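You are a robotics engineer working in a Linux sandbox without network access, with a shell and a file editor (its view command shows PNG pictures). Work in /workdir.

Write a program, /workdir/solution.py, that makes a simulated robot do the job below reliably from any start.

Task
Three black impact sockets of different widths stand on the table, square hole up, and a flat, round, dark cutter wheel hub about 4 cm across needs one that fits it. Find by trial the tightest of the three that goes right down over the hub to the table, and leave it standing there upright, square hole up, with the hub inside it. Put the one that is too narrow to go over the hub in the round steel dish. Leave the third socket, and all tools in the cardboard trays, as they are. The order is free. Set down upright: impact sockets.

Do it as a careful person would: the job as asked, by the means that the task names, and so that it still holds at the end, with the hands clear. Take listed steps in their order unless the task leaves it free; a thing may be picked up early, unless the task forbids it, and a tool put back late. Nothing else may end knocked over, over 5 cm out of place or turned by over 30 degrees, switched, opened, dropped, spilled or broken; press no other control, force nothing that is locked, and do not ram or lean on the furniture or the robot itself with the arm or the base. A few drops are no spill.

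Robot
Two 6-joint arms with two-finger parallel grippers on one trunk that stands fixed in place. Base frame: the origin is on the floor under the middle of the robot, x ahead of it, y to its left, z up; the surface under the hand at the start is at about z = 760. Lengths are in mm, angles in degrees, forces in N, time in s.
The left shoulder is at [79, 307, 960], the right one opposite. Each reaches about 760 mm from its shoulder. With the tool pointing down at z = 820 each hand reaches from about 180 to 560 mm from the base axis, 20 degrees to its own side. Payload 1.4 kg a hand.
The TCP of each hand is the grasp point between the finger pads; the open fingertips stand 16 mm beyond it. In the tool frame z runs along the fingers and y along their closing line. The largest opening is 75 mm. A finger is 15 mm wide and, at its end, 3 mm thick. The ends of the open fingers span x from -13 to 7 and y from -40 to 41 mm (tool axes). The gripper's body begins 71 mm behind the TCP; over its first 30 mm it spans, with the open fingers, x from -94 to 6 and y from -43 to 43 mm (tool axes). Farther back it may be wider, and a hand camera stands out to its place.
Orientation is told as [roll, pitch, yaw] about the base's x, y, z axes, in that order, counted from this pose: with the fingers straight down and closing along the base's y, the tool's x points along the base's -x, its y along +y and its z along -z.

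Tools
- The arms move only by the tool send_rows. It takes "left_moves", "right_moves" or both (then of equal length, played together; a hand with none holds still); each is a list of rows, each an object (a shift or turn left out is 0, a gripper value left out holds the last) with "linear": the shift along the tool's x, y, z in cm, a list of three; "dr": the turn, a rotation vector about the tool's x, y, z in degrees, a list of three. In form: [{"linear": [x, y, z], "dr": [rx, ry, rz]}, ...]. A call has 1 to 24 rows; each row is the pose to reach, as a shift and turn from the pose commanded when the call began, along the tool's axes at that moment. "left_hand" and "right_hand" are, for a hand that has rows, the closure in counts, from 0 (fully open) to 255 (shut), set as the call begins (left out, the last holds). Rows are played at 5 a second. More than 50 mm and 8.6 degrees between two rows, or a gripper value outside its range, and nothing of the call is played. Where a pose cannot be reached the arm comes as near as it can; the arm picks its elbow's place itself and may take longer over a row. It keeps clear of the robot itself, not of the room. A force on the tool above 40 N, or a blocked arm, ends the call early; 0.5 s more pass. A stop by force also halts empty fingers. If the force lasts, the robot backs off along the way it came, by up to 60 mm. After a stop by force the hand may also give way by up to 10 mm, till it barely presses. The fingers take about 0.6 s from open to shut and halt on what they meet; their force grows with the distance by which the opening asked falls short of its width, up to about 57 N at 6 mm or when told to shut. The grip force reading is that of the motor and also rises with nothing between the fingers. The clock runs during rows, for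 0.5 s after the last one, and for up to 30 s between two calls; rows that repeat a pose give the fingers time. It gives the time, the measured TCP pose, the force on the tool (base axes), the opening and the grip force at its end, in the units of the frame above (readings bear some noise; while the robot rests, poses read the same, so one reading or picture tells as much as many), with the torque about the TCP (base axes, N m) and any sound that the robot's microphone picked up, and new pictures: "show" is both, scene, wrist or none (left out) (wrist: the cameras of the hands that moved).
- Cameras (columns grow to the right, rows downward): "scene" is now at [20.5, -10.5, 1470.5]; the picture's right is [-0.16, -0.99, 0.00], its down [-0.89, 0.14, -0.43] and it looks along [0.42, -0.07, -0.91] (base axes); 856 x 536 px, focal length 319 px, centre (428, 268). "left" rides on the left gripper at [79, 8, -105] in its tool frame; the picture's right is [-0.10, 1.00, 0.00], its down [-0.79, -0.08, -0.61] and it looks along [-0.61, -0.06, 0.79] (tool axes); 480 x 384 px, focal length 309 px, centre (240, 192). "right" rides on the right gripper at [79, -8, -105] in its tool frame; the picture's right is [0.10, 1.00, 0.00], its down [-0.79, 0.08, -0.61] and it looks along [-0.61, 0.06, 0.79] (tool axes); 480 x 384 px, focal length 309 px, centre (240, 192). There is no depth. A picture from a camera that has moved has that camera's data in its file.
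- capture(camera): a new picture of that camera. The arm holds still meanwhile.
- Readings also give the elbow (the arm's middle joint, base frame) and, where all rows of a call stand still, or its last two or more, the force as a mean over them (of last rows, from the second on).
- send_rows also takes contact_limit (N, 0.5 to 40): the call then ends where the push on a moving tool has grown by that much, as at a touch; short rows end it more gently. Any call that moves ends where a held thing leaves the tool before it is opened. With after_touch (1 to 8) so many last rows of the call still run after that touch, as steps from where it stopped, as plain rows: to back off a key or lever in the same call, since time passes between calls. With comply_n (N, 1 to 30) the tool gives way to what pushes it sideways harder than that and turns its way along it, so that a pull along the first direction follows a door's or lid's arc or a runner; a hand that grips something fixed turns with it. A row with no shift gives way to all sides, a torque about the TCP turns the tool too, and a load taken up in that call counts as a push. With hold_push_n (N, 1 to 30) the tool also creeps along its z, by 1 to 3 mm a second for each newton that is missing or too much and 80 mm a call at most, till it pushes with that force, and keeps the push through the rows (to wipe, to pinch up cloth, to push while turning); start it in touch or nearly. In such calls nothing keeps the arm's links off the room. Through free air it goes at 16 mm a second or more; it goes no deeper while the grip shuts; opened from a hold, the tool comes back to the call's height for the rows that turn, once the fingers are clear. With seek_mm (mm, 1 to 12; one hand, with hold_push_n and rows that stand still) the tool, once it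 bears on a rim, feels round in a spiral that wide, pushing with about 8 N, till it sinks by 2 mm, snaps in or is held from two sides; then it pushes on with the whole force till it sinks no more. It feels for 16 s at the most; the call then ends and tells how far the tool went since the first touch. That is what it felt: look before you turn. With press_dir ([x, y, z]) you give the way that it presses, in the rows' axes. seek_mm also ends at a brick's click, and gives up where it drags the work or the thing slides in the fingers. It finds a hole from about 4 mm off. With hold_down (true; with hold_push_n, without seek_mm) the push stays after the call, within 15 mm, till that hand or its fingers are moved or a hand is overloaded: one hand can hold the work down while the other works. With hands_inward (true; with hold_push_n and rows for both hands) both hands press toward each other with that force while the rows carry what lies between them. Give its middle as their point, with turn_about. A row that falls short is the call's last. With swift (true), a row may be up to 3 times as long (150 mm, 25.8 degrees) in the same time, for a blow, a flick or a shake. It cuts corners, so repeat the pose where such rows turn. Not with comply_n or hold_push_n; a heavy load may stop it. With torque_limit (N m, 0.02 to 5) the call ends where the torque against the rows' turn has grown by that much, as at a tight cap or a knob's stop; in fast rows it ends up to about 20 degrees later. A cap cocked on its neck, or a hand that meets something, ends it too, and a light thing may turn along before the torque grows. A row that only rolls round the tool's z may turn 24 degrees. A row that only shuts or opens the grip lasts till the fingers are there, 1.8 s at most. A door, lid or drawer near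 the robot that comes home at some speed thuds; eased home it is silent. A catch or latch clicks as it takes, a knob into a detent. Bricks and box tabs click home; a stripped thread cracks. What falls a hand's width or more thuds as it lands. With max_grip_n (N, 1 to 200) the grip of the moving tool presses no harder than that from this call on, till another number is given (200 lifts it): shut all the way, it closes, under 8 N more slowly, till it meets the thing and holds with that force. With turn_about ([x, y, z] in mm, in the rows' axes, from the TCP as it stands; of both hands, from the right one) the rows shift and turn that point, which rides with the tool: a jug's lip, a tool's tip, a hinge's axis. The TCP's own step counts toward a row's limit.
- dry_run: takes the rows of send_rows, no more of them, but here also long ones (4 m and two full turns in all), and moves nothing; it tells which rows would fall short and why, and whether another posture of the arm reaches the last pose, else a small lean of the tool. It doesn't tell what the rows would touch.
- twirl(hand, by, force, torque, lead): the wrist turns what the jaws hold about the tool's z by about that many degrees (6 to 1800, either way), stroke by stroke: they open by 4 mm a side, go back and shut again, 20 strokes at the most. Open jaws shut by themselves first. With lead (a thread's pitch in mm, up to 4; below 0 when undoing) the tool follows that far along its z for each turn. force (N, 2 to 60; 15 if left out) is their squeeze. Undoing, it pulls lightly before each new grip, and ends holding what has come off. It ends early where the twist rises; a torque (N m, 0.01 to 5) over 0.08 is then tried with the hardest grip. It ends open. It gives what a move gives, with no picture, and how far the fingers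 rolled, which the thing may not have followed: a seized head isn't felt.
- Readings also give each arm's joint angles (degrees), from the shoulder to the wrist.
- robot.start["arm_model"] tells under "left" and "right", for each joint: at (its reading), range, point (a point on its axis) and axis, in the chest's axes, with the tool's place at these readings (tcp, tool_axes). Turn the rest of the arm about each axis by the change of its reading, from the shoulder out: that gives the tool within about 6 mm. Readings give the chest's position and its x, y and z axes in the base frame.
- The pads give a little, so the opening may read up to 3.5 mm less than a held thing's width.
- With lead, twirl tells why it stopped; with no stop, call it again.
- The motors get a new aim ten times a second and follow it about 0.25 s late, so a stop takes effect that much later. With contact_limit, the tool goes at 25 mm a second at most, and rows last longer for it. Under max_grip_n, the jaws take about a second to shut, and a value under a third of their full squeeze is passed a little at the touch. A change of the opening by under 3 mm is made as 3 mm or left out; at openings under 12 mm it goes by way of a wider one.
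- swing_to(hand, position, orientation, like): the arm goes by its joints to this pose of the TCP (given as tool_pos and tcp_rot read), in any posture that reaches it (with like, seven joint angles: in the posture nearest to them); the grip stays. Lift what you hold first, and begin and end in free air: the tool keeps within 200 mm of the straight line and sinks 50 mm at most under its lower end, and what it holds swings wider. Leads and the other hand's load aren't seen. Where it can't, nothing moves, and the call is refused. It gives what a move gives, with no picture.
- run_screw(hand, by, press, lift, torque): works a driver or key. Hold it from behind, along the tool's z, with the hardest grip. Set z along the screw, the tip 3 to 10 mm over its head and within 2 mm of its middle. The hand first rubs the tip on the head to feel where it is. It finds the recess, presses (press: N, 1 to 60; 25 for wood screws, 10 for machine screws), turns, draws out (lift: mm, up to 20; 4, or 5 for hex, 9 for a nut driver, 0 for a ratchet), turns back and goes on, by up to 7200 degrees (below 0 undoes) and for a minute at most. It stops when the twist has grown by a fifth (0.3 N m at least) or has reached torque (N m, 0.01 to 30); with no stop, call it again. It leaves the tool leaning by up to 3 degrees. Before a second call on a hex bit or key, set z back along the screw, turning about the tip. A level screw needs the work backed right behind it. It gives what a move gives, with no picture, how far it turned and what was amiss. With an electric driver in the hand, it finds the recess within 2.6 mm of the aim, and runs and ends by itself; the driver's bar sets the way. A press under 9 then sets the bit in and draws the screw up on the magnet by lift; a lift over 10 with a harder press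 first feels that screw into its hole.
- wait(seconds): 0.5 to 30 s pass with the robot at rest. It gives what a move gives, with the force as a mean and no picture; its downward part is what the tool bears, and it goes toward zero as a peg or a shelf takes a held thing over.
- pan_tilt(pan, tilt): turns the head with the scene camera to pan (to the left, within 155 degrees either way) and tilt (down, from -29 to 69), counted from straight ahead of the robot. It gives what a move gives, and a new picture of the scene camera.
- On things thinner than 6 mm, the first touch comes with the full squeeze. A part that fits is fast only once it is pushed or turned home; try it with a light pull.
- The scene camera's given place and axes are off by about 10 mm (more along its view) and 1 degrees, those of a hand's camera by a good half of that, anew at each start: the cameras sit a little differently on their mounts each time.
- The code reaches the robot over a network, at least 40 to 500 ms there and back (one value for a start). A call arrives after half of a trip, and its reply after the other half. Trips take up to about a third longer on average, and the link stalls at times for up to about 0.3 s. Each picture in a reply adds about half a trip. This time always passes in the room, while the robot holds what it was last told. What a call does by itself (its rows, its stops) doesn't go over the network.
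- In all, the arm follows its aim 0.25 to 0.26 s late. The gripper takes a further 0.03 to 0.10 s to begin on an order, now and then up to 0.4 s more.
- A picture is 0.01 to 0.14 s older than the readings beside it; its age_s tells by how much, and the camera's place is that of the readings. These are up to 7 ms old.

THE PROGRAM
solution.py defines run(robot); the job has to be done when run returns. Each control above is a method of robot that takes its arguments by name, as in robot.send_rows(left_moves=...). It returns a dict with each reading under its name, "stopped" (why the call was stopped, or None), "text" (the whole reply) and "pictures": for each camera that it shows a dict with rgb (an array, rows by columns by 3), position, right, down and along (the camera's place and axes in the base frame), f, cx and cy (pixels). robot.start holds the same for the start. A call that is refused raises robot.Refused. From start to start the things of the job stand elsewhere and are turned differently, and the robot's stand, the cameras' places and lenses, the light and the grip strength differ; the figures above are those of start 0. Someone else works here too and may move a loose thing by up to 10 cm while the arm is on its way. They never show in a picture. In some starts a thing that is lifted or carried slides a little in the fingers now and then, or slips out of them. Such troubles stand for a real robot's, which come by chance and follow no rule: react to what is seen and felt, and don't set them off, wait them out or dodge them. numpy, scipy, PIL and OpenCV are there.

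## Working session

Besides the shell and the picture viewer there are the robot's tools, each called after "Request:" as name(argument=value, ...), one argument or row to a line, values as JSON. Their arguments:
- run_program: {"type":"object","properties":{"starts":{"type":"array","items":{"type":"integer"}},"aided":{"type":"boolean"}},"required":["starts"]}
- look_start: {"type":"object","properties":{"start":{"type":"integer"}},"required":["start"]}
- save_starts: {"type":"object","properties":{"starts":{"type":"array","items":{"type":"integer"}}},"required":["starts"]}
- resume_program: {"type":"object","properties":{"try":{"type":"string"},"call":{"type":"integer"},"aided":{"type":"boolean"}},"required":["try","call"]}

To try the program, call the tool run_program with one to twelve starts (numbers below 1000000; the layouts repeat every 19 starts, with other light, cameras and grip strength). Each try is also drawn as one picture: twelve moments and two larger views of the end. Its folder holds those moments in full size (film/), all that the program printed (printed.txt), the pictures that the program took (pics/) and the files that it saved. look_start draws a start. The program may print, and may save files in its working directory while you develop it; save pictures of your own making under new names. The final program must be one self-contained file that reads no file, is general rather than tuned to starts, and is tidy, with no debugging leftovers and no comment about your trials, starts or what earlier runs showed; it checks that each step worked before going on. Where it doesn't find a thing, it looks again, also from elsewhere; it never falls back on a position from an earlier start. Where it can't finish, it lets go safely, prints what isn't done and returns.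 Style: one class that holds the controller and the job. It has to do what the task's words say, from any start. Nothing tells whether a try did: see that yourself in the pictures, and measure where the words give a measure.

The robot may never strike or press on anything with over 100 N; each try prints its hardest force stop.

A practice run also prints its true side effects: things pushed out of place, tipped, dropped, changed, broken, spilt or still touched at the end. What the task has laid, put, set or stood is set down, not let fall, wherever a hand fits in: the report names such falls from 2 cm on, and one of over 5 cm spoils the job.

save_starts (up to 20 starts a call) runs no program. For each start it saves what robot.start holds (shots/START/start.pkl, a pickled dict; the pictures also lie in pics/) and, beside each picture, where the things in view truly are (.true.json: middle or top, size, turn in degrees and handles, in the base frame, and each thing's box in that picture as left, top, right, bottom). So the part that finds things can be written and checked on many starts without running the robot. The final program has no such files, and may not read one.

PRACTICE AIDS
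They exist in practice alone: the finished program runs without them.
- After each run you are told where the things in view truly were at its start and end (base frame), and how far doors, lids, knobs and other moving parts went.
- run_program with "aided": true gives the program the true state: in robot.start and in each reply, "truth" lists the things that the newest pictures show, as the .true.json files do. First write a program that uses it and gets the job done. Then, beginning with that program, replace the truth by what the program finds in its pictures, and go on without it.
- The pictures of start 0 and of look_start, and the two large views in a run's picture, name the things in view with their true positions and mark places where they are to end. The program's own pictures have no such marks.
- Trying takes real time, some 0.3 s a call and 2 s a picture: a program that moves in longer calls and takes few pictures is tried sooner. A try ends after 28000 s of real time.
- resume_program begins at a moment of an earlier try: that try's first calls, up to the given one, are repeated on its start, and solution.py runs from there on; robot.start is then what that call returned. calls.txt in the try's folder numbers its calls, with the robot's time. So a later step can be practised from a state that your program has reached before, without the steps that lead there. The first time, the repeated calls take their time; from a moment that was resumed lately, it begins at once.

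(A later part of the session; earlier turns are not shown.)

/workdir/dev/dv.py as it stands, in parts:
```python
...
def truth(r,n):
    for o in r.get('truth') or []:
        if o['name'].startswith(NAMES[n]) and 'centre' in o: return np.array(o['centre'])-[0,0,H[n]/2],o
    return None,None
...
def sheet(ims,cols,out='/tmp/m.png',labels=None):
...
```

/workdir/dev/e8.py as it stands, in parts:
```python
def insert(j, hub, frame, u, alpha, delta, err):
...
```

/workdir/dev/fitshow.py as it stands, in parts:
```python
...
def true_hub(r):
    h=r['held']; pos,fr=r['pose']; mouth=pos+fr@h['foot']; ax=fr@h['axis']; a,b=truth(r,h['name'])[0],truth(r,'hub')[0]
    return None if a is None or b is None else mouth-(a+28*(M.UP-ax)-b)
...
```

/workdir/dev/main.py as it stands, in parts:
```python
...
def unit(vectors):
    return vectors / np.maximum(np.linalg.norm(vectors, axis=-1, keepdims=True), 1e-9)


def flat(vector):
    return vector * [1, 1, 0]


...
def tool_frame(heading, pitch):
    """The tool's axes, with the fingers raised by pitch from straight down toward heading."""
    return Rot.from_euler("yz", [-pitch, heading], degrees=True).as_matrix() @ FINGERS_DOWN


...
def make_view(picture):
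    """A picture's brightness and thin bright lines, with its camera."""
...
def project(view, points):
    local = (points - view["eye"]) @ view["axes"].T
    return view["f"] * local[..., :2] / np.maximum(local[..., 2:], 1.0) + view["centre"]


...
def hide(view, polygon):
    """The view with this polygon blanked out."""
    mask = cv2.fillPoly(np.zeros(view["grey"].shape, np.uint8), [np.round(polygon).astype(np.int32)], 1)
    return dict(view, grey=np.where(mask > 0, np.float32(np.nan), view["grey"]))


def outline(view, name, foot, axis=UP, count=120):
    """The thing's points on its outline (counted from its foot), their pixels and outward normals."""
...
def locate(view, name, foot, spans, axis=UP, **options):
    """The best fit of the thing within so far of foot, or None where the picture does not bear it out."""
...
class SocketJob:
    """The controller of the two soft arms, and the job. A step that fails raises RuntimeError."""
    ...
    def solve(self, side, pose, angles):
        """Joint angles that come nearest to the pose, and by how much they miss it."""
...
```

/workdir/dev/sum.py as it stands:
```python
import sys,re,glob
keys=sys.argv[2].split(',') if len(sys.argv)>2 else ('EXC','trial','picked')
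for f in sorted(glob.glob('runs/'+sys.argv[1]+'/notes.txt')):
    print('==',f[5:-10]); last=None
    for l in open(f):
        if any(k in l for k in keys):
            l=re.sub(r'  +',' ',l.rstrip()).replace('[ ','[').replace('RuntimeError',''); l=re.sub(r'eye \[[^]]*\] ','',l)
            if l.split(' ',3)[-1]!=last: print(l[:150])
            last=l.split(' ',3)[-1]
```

Request:
run_program(
  starts=[40,46,14,10,47,48,49,50],
  aided=true,
)

```text
start 40: the program ran to its end; ended at 341 s after 299 calls; force stops 0; side effects: none; picture: runs/023_start40/film.png
truly, at the start (base frame, mm): large impact socket middle [690.0, 170.0, 788.0], turned -90.0 degrees; cutter wheel hub middle [650.0, 50.0, 767.0], turned -90.0 degrees; loose impact socket middle [710.0, -50.0, 788.0], turned -90.0 degrees; dish top [660.0, -200.0, 774.0], turned -90.0 degrees; giant impact socket middle [650.0, 320.0, 802.0], turned -90.0 degrees
truly, at the end (base frame, mm): large impact socket middle [656.0, 53.0, 788.0], turned -101.0 degrees; loose impact socket middle [660.0, -200.0, 802.0], turned -101.0 degrees; dish top [660.0, -200.0, 774.0], turned -90.0 degrees; giant impact socket middle [650.0, 320.0, 802.0], turned -90.0 degrees; vice screw bar middle [451.0, -710.0, 806.0], turned to 0.0 degrees (shut 0.0, open 200.0); steel flat bar middle [600.0, -520.0, 764.0], turned -90.0 degrees; vice jaw middle [525.0, -710.0, 830.0], slid to 0.0 (shut 0.0, open 80.0)
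truly, parts that move: vice jaw slides from 0 (shut) to 80 (open) mm: 0 at the start, 0 to 0 on the way, 0 at the end; vice screw bar turns from 0 (shut) to 200 (open) degrees: 0 at the start, 0 to 0 on the way, 0 at the end; pliers handle turns from 0 (shut) to 32 (open) degrees: 1.2 at the start, 1.2 to 1.2 on the way, 1.2 at the end; cash box key turns from 0 (shut) to 90 (open) degrees: 0 at the start, 0 to 0 on the way, 0 at the end
Starting over: the hub is not where it was
Starting over: the narrow socket is not where it was
Done: the narrowest socket is in the dish, the next stands over the hub.

start 46: the program ran to its end; ended at 323 s after 294 calls; force stops 0; side effects: none; picture: runs/023_start46/film.png
truly, at the start (base frame, mm): large impact socket middle [690.0, 70.0, 788.0], turned -90.0 degrees; cutter wheel hub middle [650.0, -50.0, 767.0], turned -90.0 degrees; loose impact socket middle [710.0, -150.0, 788.0], turned -90.0 degrees; dish top [660.0, -300.0, 774.0], turned -90.0 degrees; giant impact socket middle [650.0, 220.0, 802.0], turned -90.0 degrees; steel parts dish middle [660.0, -300.0, 781.0], turned -90.0 degrees
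truly, at the end (base frame, mm): large impact socket middle [656.0, -57.0, 796.0], turned -105.0 degrees; cutter wheel hub middle [671.0, -78.0, 767.0], turned -76.0 degrees; loose impact socket middle [657.0, -301.0, 802.0], turned -100.0 degrees; dish top [660.0, -300.0, 774.0], turned -90.0 degrees; giant impact socket middle [650.0, 220.0, 802.0], turned -90.0 degrees; vice screw bar middle [451.0, -810.0, 806.0], turned to 0.0 degrees (shut 0.0, open 200.0); steel flat bar middle [600.0, -620.0, 764.0], turned -90.0 degrees; vice jaw middle [525.0, -810.0, 830.0], slid to 0.0 (shut 0.0, open 80.0)
truly, parts that move: vice screw bar turns from 0 (shut) to 200 (open) degrees: 0 at the start, 0 to 0 on the way, 0 at the end; pliers handle turns from 0 (shut) to 32 (open) degrees: 1.2 at the start, 1.2 to 1.2 on the way, 1.2 at the end; cash box key turns from 0 (shut) to 90 (open) degrees: 0 at the start, 0 to 0 on the way, 0 at the end; vice jaw slides from 0 (shut) to 80 (open) mm: 0 at the start, 0 to 0 on the way, 0 at the end
Starting over: the socket left the fingers
Starting over: not found: hub, middle
Starting over: not found: hub, middle
Starting over: not found: hub, middle
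Starting over: not found: hub, middle
Starting over: not found: hub, middle
Starting over: not found: hub, middle
Starting over: not found: hub, middle
Starting over: not found: hub, middle
Starting over: not found: hub, middle
Starting over: not found: hub, middle
Starting over: not found: hub, middle
Not done.

start 14: the program ran to its end; ended at 356 s after 288 calls; force stops 0; side effects: socket tipped; picture: runs/023_start14/film.png
truly, at the start (base frame, mm): large impact socket middle [540.0, 120.0, 788.0], turned -90.0 degrees; cutter wheel hub middle [500.0, 0.0, 767.0], turned -90.0 degrees; loose impact socket middle [560.0, -100.0, 788.0], turned -90.0 degrees; dish top [510.0, -250.0, 774.0], turned -90.0 degrees; giant impact socket middle [500.0, 270.0, 802.0], turned -90.0 degrees; steel parts dish middle [510.0, -250.0, 781.0], turned -90.0 degrees; coin middle [630.0, -190.0, 761.0], turned -90.0 degrees; lot ticket middle [680.0, -280.0, 760.0], turned -90.0 degrees; steel flat bar middle [450.0, -570.0, 764.0], turned -90.0 degrees
truly, at the end (base frame, mm): large impact socket middle [540.0, 120.0, 788.0], turned -90.0 degrees; cutter wheel hub middle [500.0, 0.0, 767.0], turned -90.0 degrees; loose impact socket middle [617.0, 34.0, 788.0], turned -27.0 degrees; dish top [510.0, -250.0, 774.0], turned -90.0 degrees; giant impact socket middle [500.0, 270.0, 802.0], turned -90.0 degrees; microfibre cloth middle [762.0, -32.0, 763.0], its own corners [[648.0, 86.0, 763.0], [643.0, -139.0, 763.0], [869.0, -145.0, 763.0], [874.0, 79.0, 764.0]], 100% lying open; coin middle [630.0, -190.0, 761.0], turned -90.0 degrees; wire brush middle [750.0, 170.0, 780.0], turned 0.0 degrees; steel bench block middle [670.0, 300.0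, 771.0], turned -90.0 degrees; steel flat bar middle [450.0, -570.0, 764.0], turned -90.0 degrees; steel parts dish middle [510.0, -250.0, 781.0], turned -90.0 degrees; machinist riser block middle [780.0, 300.0, 771.0], turned -90.0 degrees; vice jaw middle [375.0, -760.0, 830.0], slid to 0.0 (shut 0.0, open 80.0); lot ticket middle [680.0, -280.0, 760.0], turned -90.0 degrees; vice screw bar middle [301.0, -760.0, 806.0], turned to 0.0 degrees (shut 0.0, open 200.0); oily rag middle [669.0, -533.0, 761.0], its own corners [[551.0, -413.0, 761.0], [550.0, -651.0, 761.0], [783.0, -656.0, 761.0], [790.0, -416.0, 761.0]], 100% lying open
truly, parts that move: vice jaw slides from 0 (shut) to 80 (open) mm: 0 at the start, 0 to 0 on the way, 0 at the end; vice screw bar turns from 0 (shut) to 200 (open) degrees: 0 at the start, 0 to 0 on the way, 0 at the end; pliers handle turns from 0 (shut) to 32 (open) degrees: 1.2 at the start, 1.2 to 1.2 on the way, 1.2 at the end; cash box key turns from 0 (shut) to 90 (open) degrees: 0 at the start, 0 to 0 on the way, 0 at the end
Starting over: the socket left the fingers
Starting over: the narrow socket is not where it was
Starting over: the narrow socket is not where it was
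Starting over: the narrow socket is not where it was
Starting over: the narrow socket is not where it was
Starting over: the narrow socket is not where it was
Starting over: the narrow socket is not where it was
Starting over: the narrow socket is not where it was
Starting over: the narrow socket is not where it was
Starting over: the narrow socket is not where it was
Starting over: the narrow socket is not where it was
Starting over: the narrow socket is not where it was
Starting over: the narrow socket is not where it was
Starting over: the narrow socket is not where it was
Not done.

start 10: the program ran to its end; ended at 327 s after 332 calls; force stops 0; side effects: none; picture: runs/023_start10/film.png
truly, at the start (base frame, mm): large impact socket middle [540.0, 70.0, 788.0], turned -90.0 degrees; cutter wheel hub middle [500.0, -50.0, 767.0], turned -90.0 degrees; loose impact socket middle [560.0, -150.0, 788.0], turned -90.0 degrees; dish top [510.0, -300.0, 774.0], turned -90.0 degrees; giant impact socket middle [500.0, 220.0, 802.0], turned -90.0 degrees; steel parts dish middle [510.0, -300.0, 781.0], turned -90.0 degrees; coin middle [630.0, -240.0, 761.0], turned -90.0 degrees; lot ticket middle [680.0, -330.0, 760.0], turned -90.0 degrees
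truly, at the end (base frame, mm): large impact socket middle [507.0, -47.0, 788.0], turned -99.0 degrees; loose impact socket middle [515.0, -297.0, 802.0], turned -116.0 degrees; dish top [510.0, -300.0, 774.0], turned -90.0 degrees; giant impact socket middle [500.0, 220.0, 802.0], turned -90.0 degrees; steel parts dish middle [510.0, -300.0, 781.0], turned -90.0 degrees; steel flat bar middle [450.0, -620.0, 764.0], turned -90.0 degrees; vice jaw middle [375.0, -810.0, 830.0], slid to 0.0 (shut 0.0, open 80.0); vice screw bar middle [301.0, -810.0, 806.0], turned to 0.0 degrees (shut 0.0, open 200.0); coin middle [630.0, -240.0, 761.0], turned -90.0 degrees
truly, parts that move: vice jaw slides from 0 (shut) to 80 (open) mm: 0 at the start, 0 to 0 on the way, 0 at the end; vice screw bar turns from 0 (shut) to 200 (open) degrees: 0 at the start, 0 to 0 on the way, 0 at the end; pliers handle turns from 0 (shut) to 32 (open) degrees: 1.2 at the start, 1.2 to 1.2 on the way, 1.2 at the end; cash box key turns from 0 (shut) to 90 (open) degrees: 0 at the start, 0 to 0 on the way, 0 at the end
Starting over: the narrow socket is not where it was
Starting over: the hub is not where it was
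Starting over: the hub is not where it was
Done: the narrowest socket is in the dish, the next stands over the hub.

start 47: the program ran to its end; ended at 166 s after 203 calls; force stops 0; side effects: none; picture: runs/023_start47/film.png
truly, at the start (base frame, mm): large impact socket middle [490.0, 270.0, 788.0], turned -90.0 degrees; cutter wheel hub middle [450.0, 150.0, 767.0], turned -90.0 degrees; loose impact socket middle [510.0, 50.0, 788.0], turned -90.0 degrees; dish top [460.0, -100.0, 774.0], turned -90.0 degrees; giant impact socket middle [450.0, 420.0, 802.0], turned -90.0 degrees; steel parts dish middle [460.0, -100.0, 781.0], turned -90.0 degrees; coin middle [580.0, -40.0, 761.0], turned -90.0 degrees; lot ticket middle [630.0, -130.0, 760.0], turned -90.0 degrees; steel flat bar middle [400.0, -420.0, 764.0], turned -90.0 degrees; steel bench block middle [620.0, 450.0, 771.0], turned -90.0 degrees
truly, at the end (base frame, mm): large impact socket middle [465.0, 143.0, 788.0], turned -108.0 degrees; loose impact socket middle [461.0, -102.0, 802.0], turned -112.0 degrees; dish top [460.0, -100.0, 774.0], turned -90.0 degrees; giant impact socket middle [450.0, 420.0, 802.0], turned -90.0 degrees; vice jaw middle [325.0, -610.0, 830.0], slid to 0.0 (shut 0.0, open 80.0); steel flat bar middle [400.0, -420.0, 764.0], turned -90.0 degrees; vice screw bar middle [251.0, -610.0, 806.0], turned to 0.0 degrees (shut 0.0, open 200.0); oil sprayer trigger middle [573.0, -630.0, 985.0], turned to -0.0 degrees (shut 0.0, open 20.0); oil sprayer middle [610.0, -630.0, 895.0], turned 0.0 degrees; steel bench block middle [620.0, 450.0, 771.0], turned -90.0 degrees; oily rag middle [619.0, -383.0, 761.0], its own corners [[501.0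, -263.0, 761.0], [500.0, -501.0, 761.0], [733.0, -506.0, 761.0], [740.0, -266.0, 761.0]], 100% lying open; steel parts dish middle [460.0, -100.0, 781.0], turned -90.0 degrees
truly, parts that move: oil sprayer trigger turns from 0 (shut) to 20 (open) degrees: -0 at the start, -0 to -0 on the way, -0 at the end; vice jaw slides from 0 (shut) to 80 (open) mm: 0 at the start, 0 to 0 on the way, 0 at the end; vice screw bar turns from 0 (shut) to 200 (open) degrees: 0 at the start, 0 to 0 on the way, 0 at the end; pliers handle turns from 0 (shut) to 32 (open) degrees: 1.2 at the start, 1.2 to 1.2 on the way, 1.2 at the end
Starting over: the narrow socket is not where it was
Done: the narrowest socket is in the dish, the next stands over the hub.

start 48: the program ran to its end; ended at 157 s after 174 calls; force stops 0; side effects: none; picture: runs/023_start48/film.png
truly, at the start (base frame, mm): large impact socket middle [540.0, 70.0, 788.0], turned -90.0 degrees; cutter wheel hub middle [500.0, -50.0, 767.0], turned -90.0 degrees; loose impact socket middle [560.0, -150.0, 788.0], turned -90.0 degrees; dish top [510.0, -300.0, 774.0], turned -90.0 degrees; giant impact socket middle [500.0, 220.0, 802.0], turned -90.0 degrees; steel parts dish middle [510.0, -300.0, 781.0], turned -90.0 degrees; coin middle [630.0, -240.0, 761.0], turned -90.0 degrees
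truly, at the end (base frame, mm): large impact socket middle [508.0, -47.0, 788.0], turned -102.0 degrees; loose impact socket middle [509.0, -300.0, 802.0], turned -106.0 degrees; dish top [510.0, -300.0, 774.0], turned -90.0 degrees; giant impact socket middle [500.0, 220.0, 802.0], turned -90.0 degrees; steel parts dish middle [510.0, -300.0, 781.0], turned -90.0 degrees; steel flat bar middle [450.0, -620.0, 764.0], turned -90.0 degrees; vice jaw middle [375.0, -810.0, 830.0], slid to 0.0 (shut 0.0, open 80.0); vice screw bar middle [301.0, -810.0, 806.0], turned to 0.0 degrees (shut 0.0, open 200.0); coin middle [630.0, -240.0, 761.0], turned -90.0 degrees
truly, parts that move: vice jaw slides from 0 (shut) to 80 (open) mm: 0 at the start, 0 to 0 on the way, 0 at the end; vice screw bar turns from 0 (shut) to 200 (open) degrees: 0 at the start, 0 to 0 on the way, 0 at the end; pliers handle turns from 0 (shut) to 32 (open) degrees: 1.2 at the start, 1.2 to 1.2 on the way, 1.2 at the end
Done: the narrowest socket is in the dish, the next stands over the hub.

start 49: the program ran to its end; ended at 297 s after 260 calls; force stops 0; side effects: none; picture: runs/023_start49/film.png
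truly, at the start (base frame, mm): large impact socket middle [540.0, 70.0, 788.0], turned -90.0 degrees; cutter wheel hub middle [500.0, -50.0, 767.0], turned -90.0 degrees; loose impact socket middle [560.0, -150.0, 788.0], turned -90.0 degrees; dish top [510.0, -300.0, 774.0], turned -90.0 degrees; giant impact socket middle [500.0, 220.0, 802.0], turned -90.0 degrees; steel parts dish middle [510.0, -300.0, 781.0], turned -90.0 degrees; coin middle [630.0, -240.0, 761.0], turned -90.0 degrees; lot ticket middle [680.0, -330.0, 760.0], turned -90.0 degrees
truly, at the end (base frame, mm): large impact socket middle [488.0, -24.0, 794.0], turned -101.0 degrees; cutter wheel hub middle [528.0, -59.0, 767.0], turned -90.0 degrees; loose impact socket middle [507.0, -299.0, 802.0], turned -96.0 degrees; dish top [510.0, -300.0, 774.0], turned -90.0 degrees; giant impact socket middle [500.0, 220.0, 802.0], turned -90.0 degrees; steel flat bar middle [450.0, -620.0, 764.0], turned -90.0 degrees; vice jaw middle [375.0, -810.0, 830.0], slid to 0.0 (shut 0.0, open 80.0); vice screw bar middle [301.0, -810.0, 806.0], turned to 0.0 degrees (shut 0.0, open 200.0); steel parts dish middle [510.0, -300.0, 781.0], turned -90.0 degrees; oil sprayer trigger middle [623.0, -830.0, 985.0], turned to -0.0 degrees (shut 0.0, open 20.0); oily rag middle [669.0, -583.0, 761.0], its own corners [[551.0, -463.0, 761.0], [550.0, -701.0, 761.0], [783.0, -706.0, 761.0], [790.0, -466.0, 761.0]], 100% lying open; flat screwdriver middle [745.0, 590.0, 776.0], turned 0.0 degrees
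truly, parts that move: vice jaw slides from 0 (shut) to 80 (open) mm: 0 at the start, 0 to 0 on the way, 0 at the end; vice screw bar turns from 0 (shut) to 200 (open) degrees: 0 at the start, 0 to 0 on the way, 0 at the end; pliers handle turns from 0 (shut) to 32 (open) degrees: 1.2 at the start, 0.8 to 1.2 on the way, 1.2 at the end; cash box key turns from 0 (shut) to 90 (open) degrees: 0 at the start, 0 to 0 on the way, 0 at the end; oil sprayer trigger turns from 0 (shut) to 20 (open) degrees: -0 at the start, -0 to -0 on the way, -0 at the end
Starting over: the socket left the fingers
Starting over: the socket left the fingers
Starting over: not found: hub, middle
Starting over: not found: hub, middle
Starting over: not found: hub, middle
Starting over: not found: hub, middle
Starting over: not found: hub, middle
Starting over: not found: hub, middle
Starting over: not found: hub, middle
Starting over: not found: hub, middle
Starting over: not found: hub, middle
Starting over: not found: hub, middle
Starting over: not found: hub, middle
Not done.

start 50: the program ran to its end; ended at 229 s after 208 calls; force stops 0; side effects: none; picture: runs/023_start50/film.png
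truly, at the start (base frame, mm): large impact socket middle [540.0, 120.0, 788.0], turned -90.0 degrees; cutter wheel hub middle [500.0, 0.0, 767.0], turned -90.0 degrees; loose impact socket middle [560.0, -100.0, 788.0], turned -90.0 degrees; giant impact socket middle [500.0, 270.0, 802.0], turned -90.0 degrees; steel parts dish middle [510.0, -250.0, 781.0], turned -90.0 degrees; coin middle [630.0, -190.0, 761.0], turned -90.0 degrees
truly, at the end (base frame, mm): large impact socket middle [514.0, 0.0, 788.0], turned -101.0 degrees; loose impact socket middle [513.0, -251.0, 802.0], turned -102.0 degrees; dish top [510.0, -250.0, 774.0], turned -90.0 degrees; giant impact socket middle [500.0, 270.0, 802.0], turned -90.0 degrees; steel flat bar middle [450.0, -570.0, 764.0], turned -90.0 degrees; steel parts dish middle [510.0, -250.0, 781.0], turned -90.0 degrees; vice jaw middle [375.0, -760.0, 830.0], slid to 0.0 (shut 0.0, open 80.0); vice screw bar middle [301.0, -760.0, 806.0], turned to 0.0 degrees (shut 0.0, open 200.0); oily rag middle [669.0, -533.0, 761.0], its own corners [[551.0, -413.0, 761.0], [550.0, -651.0, 761.0], [783.0, -656.0, 761.0], [790.0, -416.0, 761.0]], 100% lying open
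truly, parts that move: oil sprayer trigger turns from 0 (shut) to 20 (open) degrees: -0 at the start, -0 to -0 on the way, -0 at the end; vice screw bar turns from 0 (shut) to 200 (open) degrees: 0 at the start, 0 to 0 on the way, 0 at the end; vice jaw slides from 0 (shut) to 80 (open) mm: 0 at the start, 0 to 0 on the way, 0 at the end; pliers handle turns from 0 (shut) to 32 (open) degrees: 1.2 at the start, 1.2 to 1.2 on the way, 1.2 at the end; cash box key turns from 0 (shut) to 90 (open) degrees: 0 at the start, 0 to 0 on the way, 0 at the end
Starting over: the narrow socket is not where it was
Done: the narrowest socket is in the dish, the next stands over the hub.
```

```bash
cd /workdir; python dev/slips.py '023*' 2>&1 | cut -c1-200 | grep -v "send_" | head -60; python dev/sum.py '023_start[14]0' 'EXC,hub rel' | cut -c1-130 | head -40
```

```text
== /023_start49 left 124 /try_on_hub/find_hub/carry/lift/move/swing
   120 true [('narrow', array([ 507.0, -299.0,  774.0]), 0), ('middle', array([540.0,  70.0, 760.0]), 0)]
   121 swing t101.9 [544.6  66.2 799.3] p45.9 w 58.3 g 59.0 [-1.6 -0.1 -4.1]  
   122 swing t102.7 [544.9  66.4 800.5] p46.1 w 58.3 g 59.3 [ 0.4 -0.8 -6.8]  
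   123 swing t103.5 [545.6  66.5 800.9] p46.2 w 58.3 g 58.7 [-3.5  1.5 -6.4]  
   124 swing t104.3 [568.2  54.4 854.9] p52.8 w 59.2 g 0.1 [-0.1 -0.5 -1.4]  
   125 wait t105.5 [577.5  50.4 870.7] p56.0 w 0.0 g 40.3 [-1.5  1.1 -1.1]  
   127 swing t108.3 [559.8  58.2 885.2] p56.0 w 74.5 g 0.1 [ 5.6 -2.0 -0.5]  
   128 swing t109.2 [540.7  67.6 900.1] p56.2 w 74.5 g 0.1 [ 4.9 -2.5 -2.6]  
== /023_start49 right 175 /try_on_hub/over_hub/move/swing
   171 swing t147.2 [477.8   0.8 798.7] p41.0 w 58.3 g 58.8 [ 5.6  4.9 -9.7]  
   172 wait t148.2 [478.0   0.8 798.6] p41.0 w 58.3 g 59.0 [ 3.4  2.8 -8.8]  
   173 true [('narrow', array([ 507.0, -299.0,  774.0]), 0), ('middle', array([464.0,   0.0, 773.0]), 1)]
   174 swing t149.2 [478.6   1.2 813.6] p41.0 w 58.3 g 59.4 [ -1.5  -1.1 -10.1]  
   175 swing t150.0 [495.4 -15.7 818.2] p44.3 w 58.9 g 0.1 [ 6.8  5.1 -6.5]  
   176 wait t151.3 [518.5   1.5 861.1] p53.4 w 0.0 g 45.4 [ 1.6  0.9 -1.8]  
   178 swing t154.1 [503.0  -9.0 881.8] p53.8 w 75.1 g 0.1 [ 5.7  5.0 -2.1]  
   179 swing t155.0 [484.6 -18.8 900.7] p53.3 w 75.1 g 0.1 [ 6.5  4.0 -0.9]  
== 023_start10
 20 22.0 EXC /pick ('the narrow socket is not where it was')
 66 68.6 EXC /try_on_hub/find_hub ('the hub is not where it was')
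121 124.4 EXC /try_on_hub/find_hub ('the hub is not where it was')
181 184.3 hub rel [8.8 -63.7 0.3] true [12.7 -61.0 -2.0]
190 192.2 hub rel [0.5 -0.6 4.4] true [-0.1 -0.3 4.2]
193 194.6 hub rel [-5.3 -3.9 2.8] true [-5.9 -4.7 3.1]
196 197.1 hub rel [-1.0 -1.2 7.5] true [-2.7 -1.1 8.3]
199 199.5 hub rel [-2.3 -1.2 6.9] true [-4.8 -2.2 7.2]
285 282.5 hub rel [24.2 57.0 -1.5] true [23.1 58.8 -1.0]
293 289.7 hub rel [-5.5 3.5 10.4] true [-6.5 4.0 10.2]
296 292.2 hub rel [-3.0 1.4 11.9] true [-4.2 1.9 12.2]
299 294.6 hub rel [-1.4 0.1 12.4] true [-3.0 0.7 12.3]
302 297.1 hub rel [-1.8 0.9 10.4] true [-3.1 1.8 10.2]
305 299.5 hub rel [-2.9 1.8 7.6] true [-3.1 1.8 7.2]
== 023_start40
 49 60.7 EXC /try_on_hub/find_hub ('the hub is not where it was')
 88 107.5 EXC /pick ('the narrow socket is not where it was')
133 160.3 hub rel [16.6 -56.4 8.0] true [13.2 -58.9 8.0]
139 166.4 hub rel [-8.2 -3.5 8.7] true [-9.1 -4.3 8.2]
142 169.3 hub rel [-1.8 1.1 20.5] true [-2.9 -0.1 20.2]
145 172.2 hub rel [-4.2 -0.4 10.5] true [-4.8 -1.1 10.2]
148 175.1 hub rel [-4.8 -0.9 7.5] true [-6.0 -1.2 7.2]
151 177.9 hub rel [-3.1 -0.6 7.4] true [-3.9 -1.1 7.2]
242 280.7 hub rel [3.8 61.2 -4.7] true [3.9 63.1 -5.0]
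249 287.9 hub rel [-3.5 3.9 11.5] true [-3.9 4.6 11.2]
252 290.7 hub rel [-1.9 2.0 11.4] true [-3.7 2.7 11.2]
255 293.6 hub rel [-4.3 1.9 9.1] true [-4.8 2.7 8.2]
258 296.4 hub rel [-1.8 0.6 11.2] true [-3.6 1.6 10.2]
261 299.3 hub rel [-4.9 1.4 8.3] true [-5.8 1.7 7.2]
```

```bash
cd /workdir; grep -n -B7 -A3 "left the fingers" runs/023_start46/notes.txt runs/023_start14/notes.txt | cut -d/ -f3- | cut -c11-200; cat dev/calls.py
```

```text
52-188 160.8   locate middle d [ 2.5 -3.1  0.4] ax [-0.1  0.1] sup 0.78 n 68 true [637.0  28.0 760.0]
53-191 163.1   locate middle d [-0.5  0.1 -0.4] ax [2.3 1.0] sup 0.77 n 67 true [637.0  28.0 760.0]
54-194 166.3   inhand [-1.4 -0.2 -2.4] tilt [0.2 0.1] true [637.0  27.0 760.0] 0 mouth [649.2  25.1 747.8]
55-197 168.7 picked eye [ 0.4 -7.8  5.9] bend [-3.3 -3.8  3.2] bias [  7.0  -2.6 -13.0] w 56.2 q3 45
56-200 170.8   inhand [-1.6 -0.2 -2.2] tilt [0.5 0.4] true [634.0  25.0 768.0] 1 mouth [648.6  25.4 758.6]
57-205 174.5   inhand [-1.5 -0.2 -2.4] tilt [-0.5 -0.1] true [620.0   1.0 774.0] 0 mouth [632.6  -2.1 764.6]
58-205 174.5   hub rel [-40.2  46.2  -0.2] true [-39.7  48.1   0.0]
59:212 182.4 EXC /try_on_hub/over_hub/move/swing RuntimeError('the socket left the fingers')
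60-224 197.5 EXC /survey RuntimeError('not found: hub, middle')
61-231 210.2 EXC /survey RuntimeError('not found: hub, middle')
62-238 222.8 EXC /survey RuntimeError('not found: hub, middle')

7- 26  29.9   locate narrow d [0.5 0.1 0.7] ax [-0.5 -0.2] sup 0.84 n 75 true [ 560.0 -100.0  760.0]
8- 29  32.9   locate narrow d [ 0.1  0.2 -0.2] ax [-0.2 -0.1] sup 0.88 n 79 true [ 560.0 -100.0  760.0]
9- 32  37.0   inhand [-1.6 -0.2 -2.0] tilt [ 1.4 -0.1] true [ 560.0 -100.0  760.0] 0 mouth [556.1 -86.5 782.5]
10- 34  39.5 picked eye [-7.1  7.2  3.5] bend [-0.1  7.6  0.1] bias [-16.9  -3.5  23.1] w 47.9 q3 103
11- 37  41.8   inhand [-1.9 -0.1 -1.7] tilt [0.5 0.3] true [ 561.0 -100.0  770.0] 1 mouth [558.6 -85.4 797.5]
12- 43  47.7   inhand [-1.9 -0.0 -1.6] tilt [0.1 0.3] true [520.0 -62.0 770.0] 3 mouth [517.0 -44.6 797.1]
13- 43  47.7   hub rel [ 20.6 -58.1  -1.0] true [ 20.0 -62.1  -4.0]
14: 47  54.4 EXC /try_on_hub/over_hub/move/swing RuntimeError('the socket left the fingers')
15- 57  65.6 survey {'dish': [10.0, 22.0, 0.0], 'wide': [24.0, 17.0, 0.0], 'middle': [18.0, 15.0, 0.0], 'narrow': [20.0, 16.0, 0.0], 'hub': [16.0, 16.0, 0.0]}
16- 57  65.6 plan right pitch 44 [41, 35, 9]
17- 66  77.4   locate narrow none true [617.0  34.0 760.0]
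import sys; sys.path.insert(0,'/workdir/dev')
from dv import *
np.set_printoptions(precision=1,floatmode='fixed')
run=glob.glob('/workdir/runs/'+sys.argv[1])[0]; L=pickle.load(open(run+'/log.pkl','rb')); side=sys.argv[2]; name=sys.argv[3]
for a in sys.argv[4:]:
  x,y=map(int,a.split('-'))
  for i in range(x,min(y+1,len(L))):
    t,r=L[i]; p,o=truth(r,name)
    if side+'_tool_pos' in r: print(i,t.split('/')[-2:],r['call'][:5],'t%.1f'%r['t'],np.array(r[side+'_tool_pos']),'w',r[side+'_gripper_width'],'g',r[side+'_grasp_force'],np.array(r[side+'_contact_force']),r['stopped'] or '',r.get('sound') or '')
    elif p is not None: print(i,'   true',p,o.get('tilt'))
```

```bash
cd /workdir; cat > dev/fake.py <<'EOF'
import sys; sys.path.insert(0,'/workdir/dev')
from dv import *; import main as M
class Fake:
    Refused=KeyError
    def __init__(s,run='023_start48'): s.start=pickle.load(open('/workdir/runs/%s/log.pkl'%run,'rb'))[0][1]
def job(): return M.SocketJob(Fake())
EOF
cat > /tmp/k.py <<'EOF'
import sys; sys.path.insert(0,'/workdir/dev')
from fake import *
j=job(); a=j.arms['right']; print(j.robot.start['arm_model']['right']['range']); print(a['points'],a['tcp'],a['at'])
np.set_printoptions(precision=0)
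for flip in (0,180):
  print('flip',flip)
  for r in (250,300,350,400,450,500,550,600,650,700):
    row=[]
    for p in range(-60,91,5):
        ok=False
        for h in ((0,) if flip==0 else (180,)):
            fr=M.tool_frame(0,p)
            q,m=j.solve('right',(np.array([60+r,-300,790.]),fr),a['at'])
        if flip:
            a2=dict(a); lim=a['limits'].copy(); a['limits'][5]=[-200,200]
            q,m=j.solve('right',(np.array([60+r,-300,790.]),M.tool_frame(180,-p)),np.r_[a['at'][:5],170]); a['limits'][:]=lim
        if m<1: row.append((p,q[2]))
    print(r,'pitch',row[0][0] if row else None,row[-1][0] if row else None,'easy from',min([p for p,e in row if e>42] or [None]))
for p in (0,15,30,45,55):
  for off in (0,30,45,60,75,90,120):
    q,m=j.solve('right',(np.array([60+(400 if p<20 else 500),-300,790.]),M.tool_frame(off,p)),a['at']); print(p,off,q,round(m))
EOF
python /tmp/k.py
```

```text
[[-148.0, 173.0], [-88.0, 118.0], [0.0, 0.0], [2.0, 175.0], [-88.0, 88.0], [2.0, 178.0], [-118.0, 118.0]]
[[  60.1 -299.9  918.7]
 [  79.7 -295.7  959.6]
 [ 115.  -288.2 1221.1]
 [ 360.3 -236.  1247.8]
 [ 399.2 -227.7 1173.9]
 [ 360.6 -235.8 1138.5]] [ 317.  -235.4 1007.4] [12.02  7.86 89.83 82.12 89.85 12.1 ]
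flip 0
250 pitch -45 40 easy from -45
300 pitch -35 55 easy from -35
350 pitch -25 65 easy from -25
400 pitch -15 70 easy from -15
450 pitch -5 75 easy from -5
500 pitch 5 80 easy from 10
550 pitch 15 85 easy from 20
600 pitch 30 90 easy from 35
650 pitch 40 90 easy from 45
700 pitch 55 90 easy from 60
flip 180
250 pitch -45 20 easy from -45
300 pitch -40 35 easy from -40
350 pitch -35 50 easy from -35
400 pitch -25 55 easy from -25
450 pitch -20 65 easy from -20
500 pitch -10 70 easy from -10
550 pitch -5 75 easy from 0
600 pitch 10 85 easy from 10
650 pitch 20 90 easy from 25
700 pitch 35 90 easy from 40
0 0 [-0. 48. 81. 51. 90. -0.] 0
0 30 [  3.  47.  83.  50.  90. -27.] 0
0 45 [  4.  45.  86.  49.  90. -41.] 0
0 60 [  5.  44.  89.  48.  90. -55.] 0
0 75 [  6.  42.  92.  46.  90. -69.] 0
0 90 [  6.  40.  96.  44.  90. -84.] 0
0 120 [   6.   35.  103.   41.   90. -114.] 0
15 0 [ -0.  35. 103.  27.  90.  -0.] 0
15 30 [ -0.  35. 102.  29.  83. -29.] 0
15 45 [ -0.  36. 101.  32.  79. -44.] 0
15 60 [ -0.  37. 100.  36.  77. -59.] 0
15 75 [ -0.  37.  98.  40.  76. -75.] 0
15 90 [ -0.  38.  97.  45.  75. -90.] 0
15 120 [   2.   40.   94.   53.   78. -115.] 16
30 0 [-0. 44. 91. 15. 90. -0.] 0
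30 30 [ -3.  46.  87.  21.  74. -29.] 0
30 45 [ -4.  48.  82.  29.  68. -45.] 0
30 60 [ -5.  52.  74.  40.  63. -61.] 0
30 75 [ -5.  57.  64.  54.  60. -79.] 0
30 90 [ -5.  64.  50.  69.  60. -96.] 0
30 120 [  -2.   72.   34.   85.   67. -115.] 38
45 0 [ -0.  38. 111. -13.  90.  -0.] 0
45 30 [ -6.  40. 105.  -4.  66. -27.] 0
45 45 [ -8.  43.  97.   9.  56. -43.] 0
45 60 [ -9.  49.  85.  27.  49. -62.] 0
45 75 [-10.  57.  67.  50.  45. -83.] 0
45 90 [ -10.   71.   40.   78.   46. -104.] 0
45 120 [  -5.   73.   36.   85.   56. -115.] 63
55 0 [ -0.  38. 120. -33.  90.  -0.] 0
55 30 [ -8.  40. 114. -22.  60. -24.] 0
55 45 [-11.  43. 105.  -6.  47. -40.] 0
55 60 [-12.  49.  90.  18.  39. -61.] 0
55 75 [-13.  59.  67.  50.  35. -86.] 0
55 90 [ -12.   76.   34.   85.   37. -110.] 4
55 120 [  -6.   73.   37.   85.   49. -115.] 80
```

```bash
cd /workdir; python - <<'EOF'
import sys; sys.path.insert(0,'/workdir/dev')
from dv import *
ims=[];lab=[]
for run,idx in (('023_start10',(66,121)),('023_start40',(49,)),('023_start14',(66,))):
    L=pickle.load(open('runs/%s/log.pkl'%run,'rb'))
    for i in idx:
        for c,p in L[i][1]['pictures'].items(): ims.append((255*(np.array(p['rgb'])/255.)**.6).astype('uint8')); lab.append('%s %d'%(run,i))
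import main as M
for run,i in (('023_start46',-1),('023_start49',-1)):
    L=pickle.load(open('runs/%s/log.pkl'%run,'rb')); r=[r for t,r in L if r.get('call')=='pan_tilt' and r['kw']['pan']==0][-1]; p=r['pictures']['scene']; v=M.make_view(p)
    c=M.project(v,truth(r,'middle')[0]).astype(int); a=(255*(np.array(p['rgb'])/255.)**.6).astype('uint8')[c[1]-48:c[1]+48,c[0]-60:c[0]+60]
    ims.append(cv2.resize(a,None,fx=4,fy=4,interpolation=cv2.INTER_CUBIC)); lab.append(run+' tilt %s'%truth(r,'middle')[1].get('tilt')); print(truth(r,'middle')[1])
sheet(ims,3,labels=lab)
EOF
```

```text
{'name': 'large impact socket', 'centre': [656.0, -57.0, 796.0], 'size': [60.0, 60.0, 56.0], 'yaw': -105.0, 'tilt': 20, 'foot_top_z': [755.0, 837.0]}
{'name': 'large impact socket', 'centre': [488.0, -24.0, 794.0], 'size': [60.0, 60.0, 56.0], 'yaw': -101.0, 'tilt': 14, 'foot_top_z': [757.0, 832.0]}
```

View /tmp/m.png

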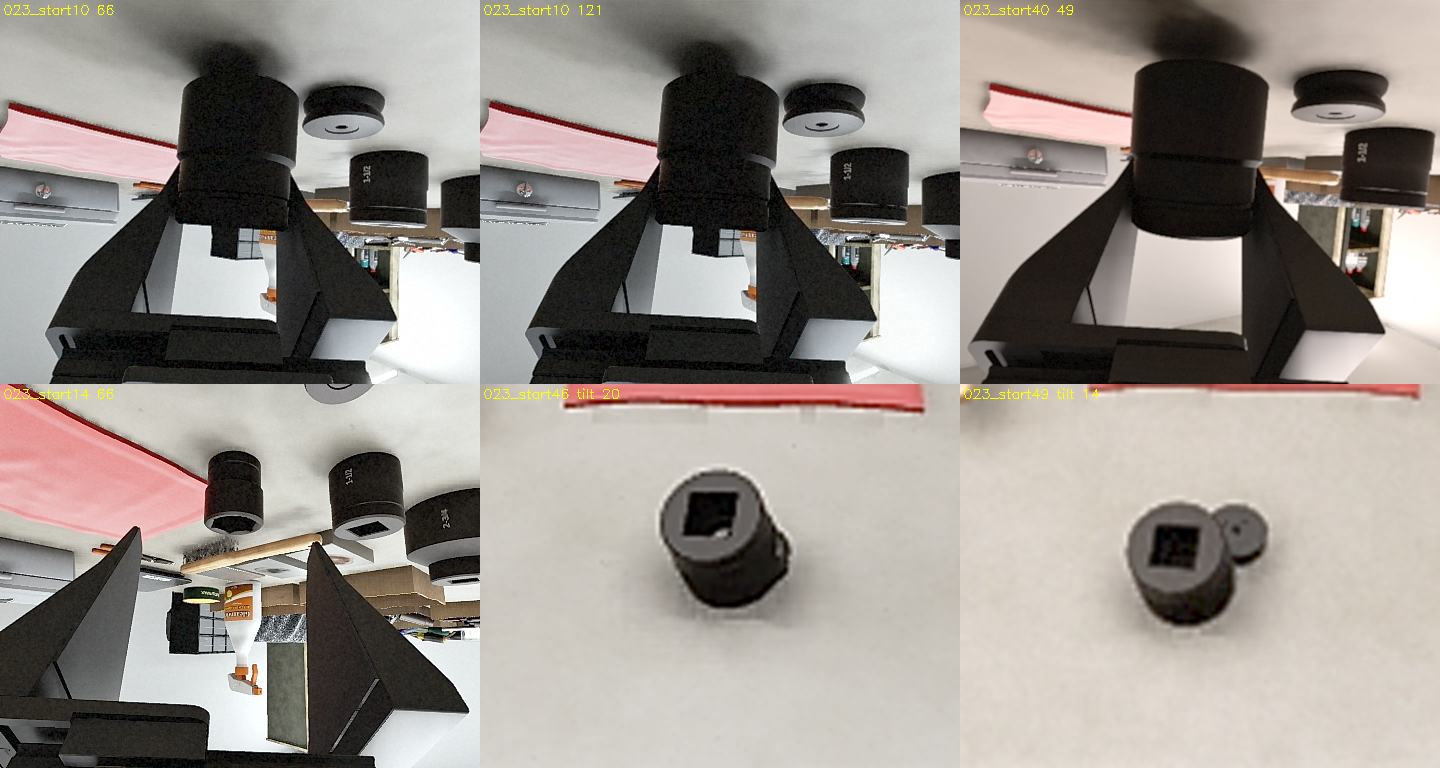

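```bash
cd /workdir; cat > dev/hubset.py <<'EOF'
import sys; sys.path.insert(0,'/workdir/dev')
from dv import *; from fitshow import true_hub
out=[]
for run in sorted(glob.glob('/workdir/runs/'+sys.argv[1])):
    try: L=pickle.load(open(run+'/log.pkl','rb'))
    except Exception: continue
    for i,(t,r) in enumerate(L):
        if not (t.endswith('find_hub/look') or t.endswith('track_hub/look')) or 'view' not in r or not r.get('held'): continue
        h=true_hub(r)
        if h is None: continue
        p=list(r['pictures'].values())[0]; p=dict(p,rgb=cv2.imencode('.png',np.array(p['rgb']))[1])
        out.append(dict(run=run[-11:].lstrip('/'),i=i,kind=t.split('/')[-2],pic=p,view=r['view'],hub=h,held=r['held'],pose=r['pose']))
pickle.dump(out,open('/tmp/hubs.pkl','wb')); print(len(out),sum(o['kind']=='find_hub' for o in out))
EOF
python dev/hubset.py '0[12][03-7]*'
cat > dev/hubbench.py <<'EOF'
import sys; sys.path.insert(0,'/workdir/dev')
from dv import *; import importlib
M=importlib.import_module(sys.argv[1]); S=pickle.load(open('/tmp/hubs.pkl','rb')); D=[]
for k,s in enumerate(S):
    if s['kind']!='find_hub': continue
    p=dict(s['pic'],rgb=cv2.imdecode(s['pic']['rgb'],1)); v=dict(M.make_view(p),**s['view']); h=s['held']; pos,fr=s['pose']
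    v=M.hide(v,M.outline(v,h['name'],pos+fr@h['foot'],fr@h['axis'])[1])
    f=M.locate(v,'hub',s['hub']+np.random.RandomState(k).randn(3)*[8,8,4],(30,30,20),lean=2.0)
    w=M.unit(M.flat(s['hub']-v['eye'])); B=np.array([w,np.cross(M.UP,w),M.UP]); el=v['eye'][2]-s['hub'][2]
    if not f or f['spread']>1.5 or f['support']<.7 or np.abs(f['foot']-s['hub']).max()>6: print(s['run'],s['i'],'eye h %.0f'%el,f and (B@(f['foot']-s['hub']),round(f['support'],2),round(f['spread'],2)))
    if f: D.append(np.r_[B@(f['foot']-s['hub']),f['support'],f['spread']])
print(len(D),np.mean(D,0),np.std(D,0))
EOF
export OMP_NUM_THREADS=1 OPENBLAS_NUM_THREADS=1; python dev/hubbench.py main
```

```text
451 266
010_start0 119 eye h 105 (array([ 9.21, -0.  , -6.27]), np.float64(1.0), 14.99)
010_start0 179 eye h 107 None
010_start0 181 eye h 102 (array([-2.36,  0.05,  1.49]), np.float64(1.0), 3.22)
010_start0 238 eye h 108 None
010_start0 240 eye h 103 (array([-1.1 ,  0.41,  0.82]), np.float64(1.0), 2.87)
010_start0 242 eye h 96 (array([ 0.69,  0.2 , -0.53]), np.float64(1.0), 1.78)
010_start0 244 eye h 87 (array([ 0.13, -0.29, 11.05]), np.float64(1.0), 0.75)
010_start0 298 eye h 107 None
010_start0 300 eye h 102 (array([-0.6 ,  0.65,  0.79]), np.float64(1.0), 7.3)
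010_start0 302 eye h 95 None
010_start0 304 eye h 86 None
010_start0 357 eye h 104 (array([-1.24, -0.21,  1.24]), np.float64(1.0), 7.75)
010_start11 119 eye h 114 (array([ 5.27,  0.55, -0.78]), np.float64(1.0), 4.0)
010_start11 133 eye h 68 (array([ 1.69, -0.19, -1.27]), np.float64(0.98), 1.66)
010_start2 29 eye h 61 None
010_start6 99 eye h 84 (array([ 4.64, -1.52, -0.42]), np.float64(1.0), 3.72)
010_start6 203 eye h 71 (array([-1.77,  0.13, -0.09]), np.float64(0.88), 2.92)
010_start6 234 eye h 70 (array([ 0.04, -1.18, -1.58]), np.float64(0.88), 1.56)
010_start6 259 eye h 69 (array([-0.37, -1.  , -1.4 ]), np.float64(0.85), 1.94)
010_start9 27 eye h 96 None
013_start0 41 eye h 92 (array([-0.06,  0.26, 12.71]), np.float64(0.92), 1.3)
013_start0 47 eye h 75 (array([-0.1 , -0.32, -0.14]), np.float64(1.0), 1.71)
013_start0 48 eye h 75 (array([-0.24, -0.38,  0.02]), np.float64(1.0), 1.66)
013_start0 56 eye h 85 (array([ 1.54,  0.3 , 11.44]), np.float64(0.96), 0.78)
013_start0 60 eye h 107 (array([ 1.35,  0.6 , 11.92]), np.float64(0.9), 0.94)
013_start0 64 eye h 95 (array([ 1.9 , -0.07, 10.42]), np.float64(0.96), 0.64)
013_start0 66 eye h 105 (array([ 2.01,  0.51, 11.63]), np.float64(0.88), 0.85)
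013_start0 84 eye h 61 (array([-0.4 ,  0.37, -0.7 ]), np.float64(1.0), 3.79)
013_start0 86 eye h 61 (array([ 0.39, -0.1 , -0.8 ]), np.float64(0.98), 2.52)
013_start0 96 eye h 85 (array([ 0.68,  0.64, 11.97]), np.float64(0.98), 0.84)
013_start0 100 eye h 89 (array([ 0.59,  0.75, 13.46]), np.float64(0.92), 1.16)
013_start0 114 eye h 84 (array([ 1.89, -0.34, 10.44]), np.float64(0.96), 0.48)
013_start0 116 eye h 129 (array([-0.69, -0.45,  0.92]), np.float64(1.0), 3.5)
013_start0 122 eye h 95 (array([ 1.03, -0.99, 11.57]), np.float64(1.0), 1.21)
013_start0 134 eye h 85 (array([ 1.25, -0.16, 11.88]), np.float64(0.98), 0.77)
013_start0 138 eye h 75 (array([ 2.26, -0.43, 10.37]), np.float64(0.87), 0.93)
013_start0 154 eye h 85 (array([ 0.96, -0.06, 12.02]), np.float64(0.98), 0.96)
013_start0 158 eye h 90 (array([ 2.17, -0.06, 11.27]), np.float64(0.92), 0.77)
013_start0 172 eye h 84 (array([ 2.52, -0.42,  9.57]), np.float64(0.96), 0.47)
013_start0 194 eye h 77 (array([ 0.85,  0.59, 12.65]), np.float64(0.8), 1.05)
013_start0 200 eye h 61 (array([-0.25,  0.22, -0.66]), np.float64(0.98), 1.6)
013_start0 201 eye h 61 (array([-0.33,  0.23, -0.52]), np.float64(0.98), 1.63)
013_start0 211 eye h 86 (array([ 1.1 , -0.06, 12.22]), np.float64(0.98), 0.91)
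013_start0 215 eye h 89 (array([ 3.24,  0.13, 10.05]), np.float64(0.81), 0.8)
013_start0 219 eye h 76 (array([-0.16,  0.57, -0.29]), np.float64(1.0), 2.4)
013_start0 220 eye h 76 (array([-0.92,  0.59,  0.21]), np.float64(1.0), 1.96)
013_start0 228 eye h 85 (array([ 1.77,  0.58, 11.3 ]), np.float64(0.94), 0.83)
013_start0 232 eye h 107 (array([ 1.39,  0.26, 12.15]), np.float64(0.85), 0.91)
013_start0 236 eye h 93 (array([ 0.53, -0.04, 11.99]), np.float64(0.98), 1.05)
013_start0 252 eye h 76 (array([ 1.86,  0.89, 11.42]), np.float64(0.72), 0.96)
013_start0 256 eye h 61 (array([-0.77,  1.05, -0.05]), np.float64(1.0), 5.63)
013_start0 258 eye h 60 (array([ 0.13,  0.24, -1.46]), np.float64(1.0), 5.51)
013_start0 268 eye h 86 (array([ 2.01, -0.19, 11.97]), np.float64(1.0), 0.81)
013_start0 270 eye h 92 (array([3.84, 0.59, 9.5 ]), np.float64(0.79), 0.59)
013_start0 272 eye h 89 (array([3.33, 0.57, 9.36]), np.float64(0.84), 0.6)
013_start0 286 eye h 86 (array([ 0.81, -0.11, 12.11]), np.float64(0.96), 0.87)
013_start0 288 eye h 124 (array([ 0.79, -0.14, -0.65]), np.float64(1.0), 1.61)
013_start0 292 eye h 100 (array([ 0.78, -0.45, 11.84]), np.float64(0.93), 1.15)
013_start0 294 eye h 97 (array([ 1.24, -0.46, 11.97]), np.float64(0.98), 1.06)
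013_start0 326 eye h 85 (array([ 1.12,  0.29, 11.7 ]), np.float64(0.96), 0.79)
013_start2 45 eye h 71 (array([ 2.74,  0.53, -1.43]), np.float64(0.96), 1.97)
013_start2 49 eye h 64 (array([-0.25,  0.65, -0.44]), np.float64(0.89), 5.61)
014_start5 110 eye h 53 None
014_start6 183 eye h 80 (array([-6.93, -3.79,  0.71]), np.float64(1.0), 0.39)
015_start8 37 eye h 27 (array([57.57,  8.48, -3.52]), np.float64(0.69), 2.36)
017_start21 107 eye h 82 None
017_start27 64 eye h 68 (array([-4.9 ,  4.69,  2.7 ]), np.float64(0.99), 0.37)
023_start10 121 eye h 70 None
023_start10 181 eye h 67 (array([ 4.21, -1.33, -2.12]), np.float64(0.62), 0.89)
023_start14 43 eye h 65 None
023_start40 49 eye h 49 (array([ 40.25,   0.59, -18.5 ]), np.float64(0.68), 2.08)
023_start46 45 eye h 42 (array([-4.4 ,  3.05, -0.42]), np.float64(0.67), 0.59)
023_start50 66 eye h 70 (array([ 85.59,  -9.2 , -43.86]), np.float64(0.63), 4.01)
255 [ 0.25 -0.02  1.09  0.97  0.89] [7.17 1.28 4.86 0.06 1.35]
```

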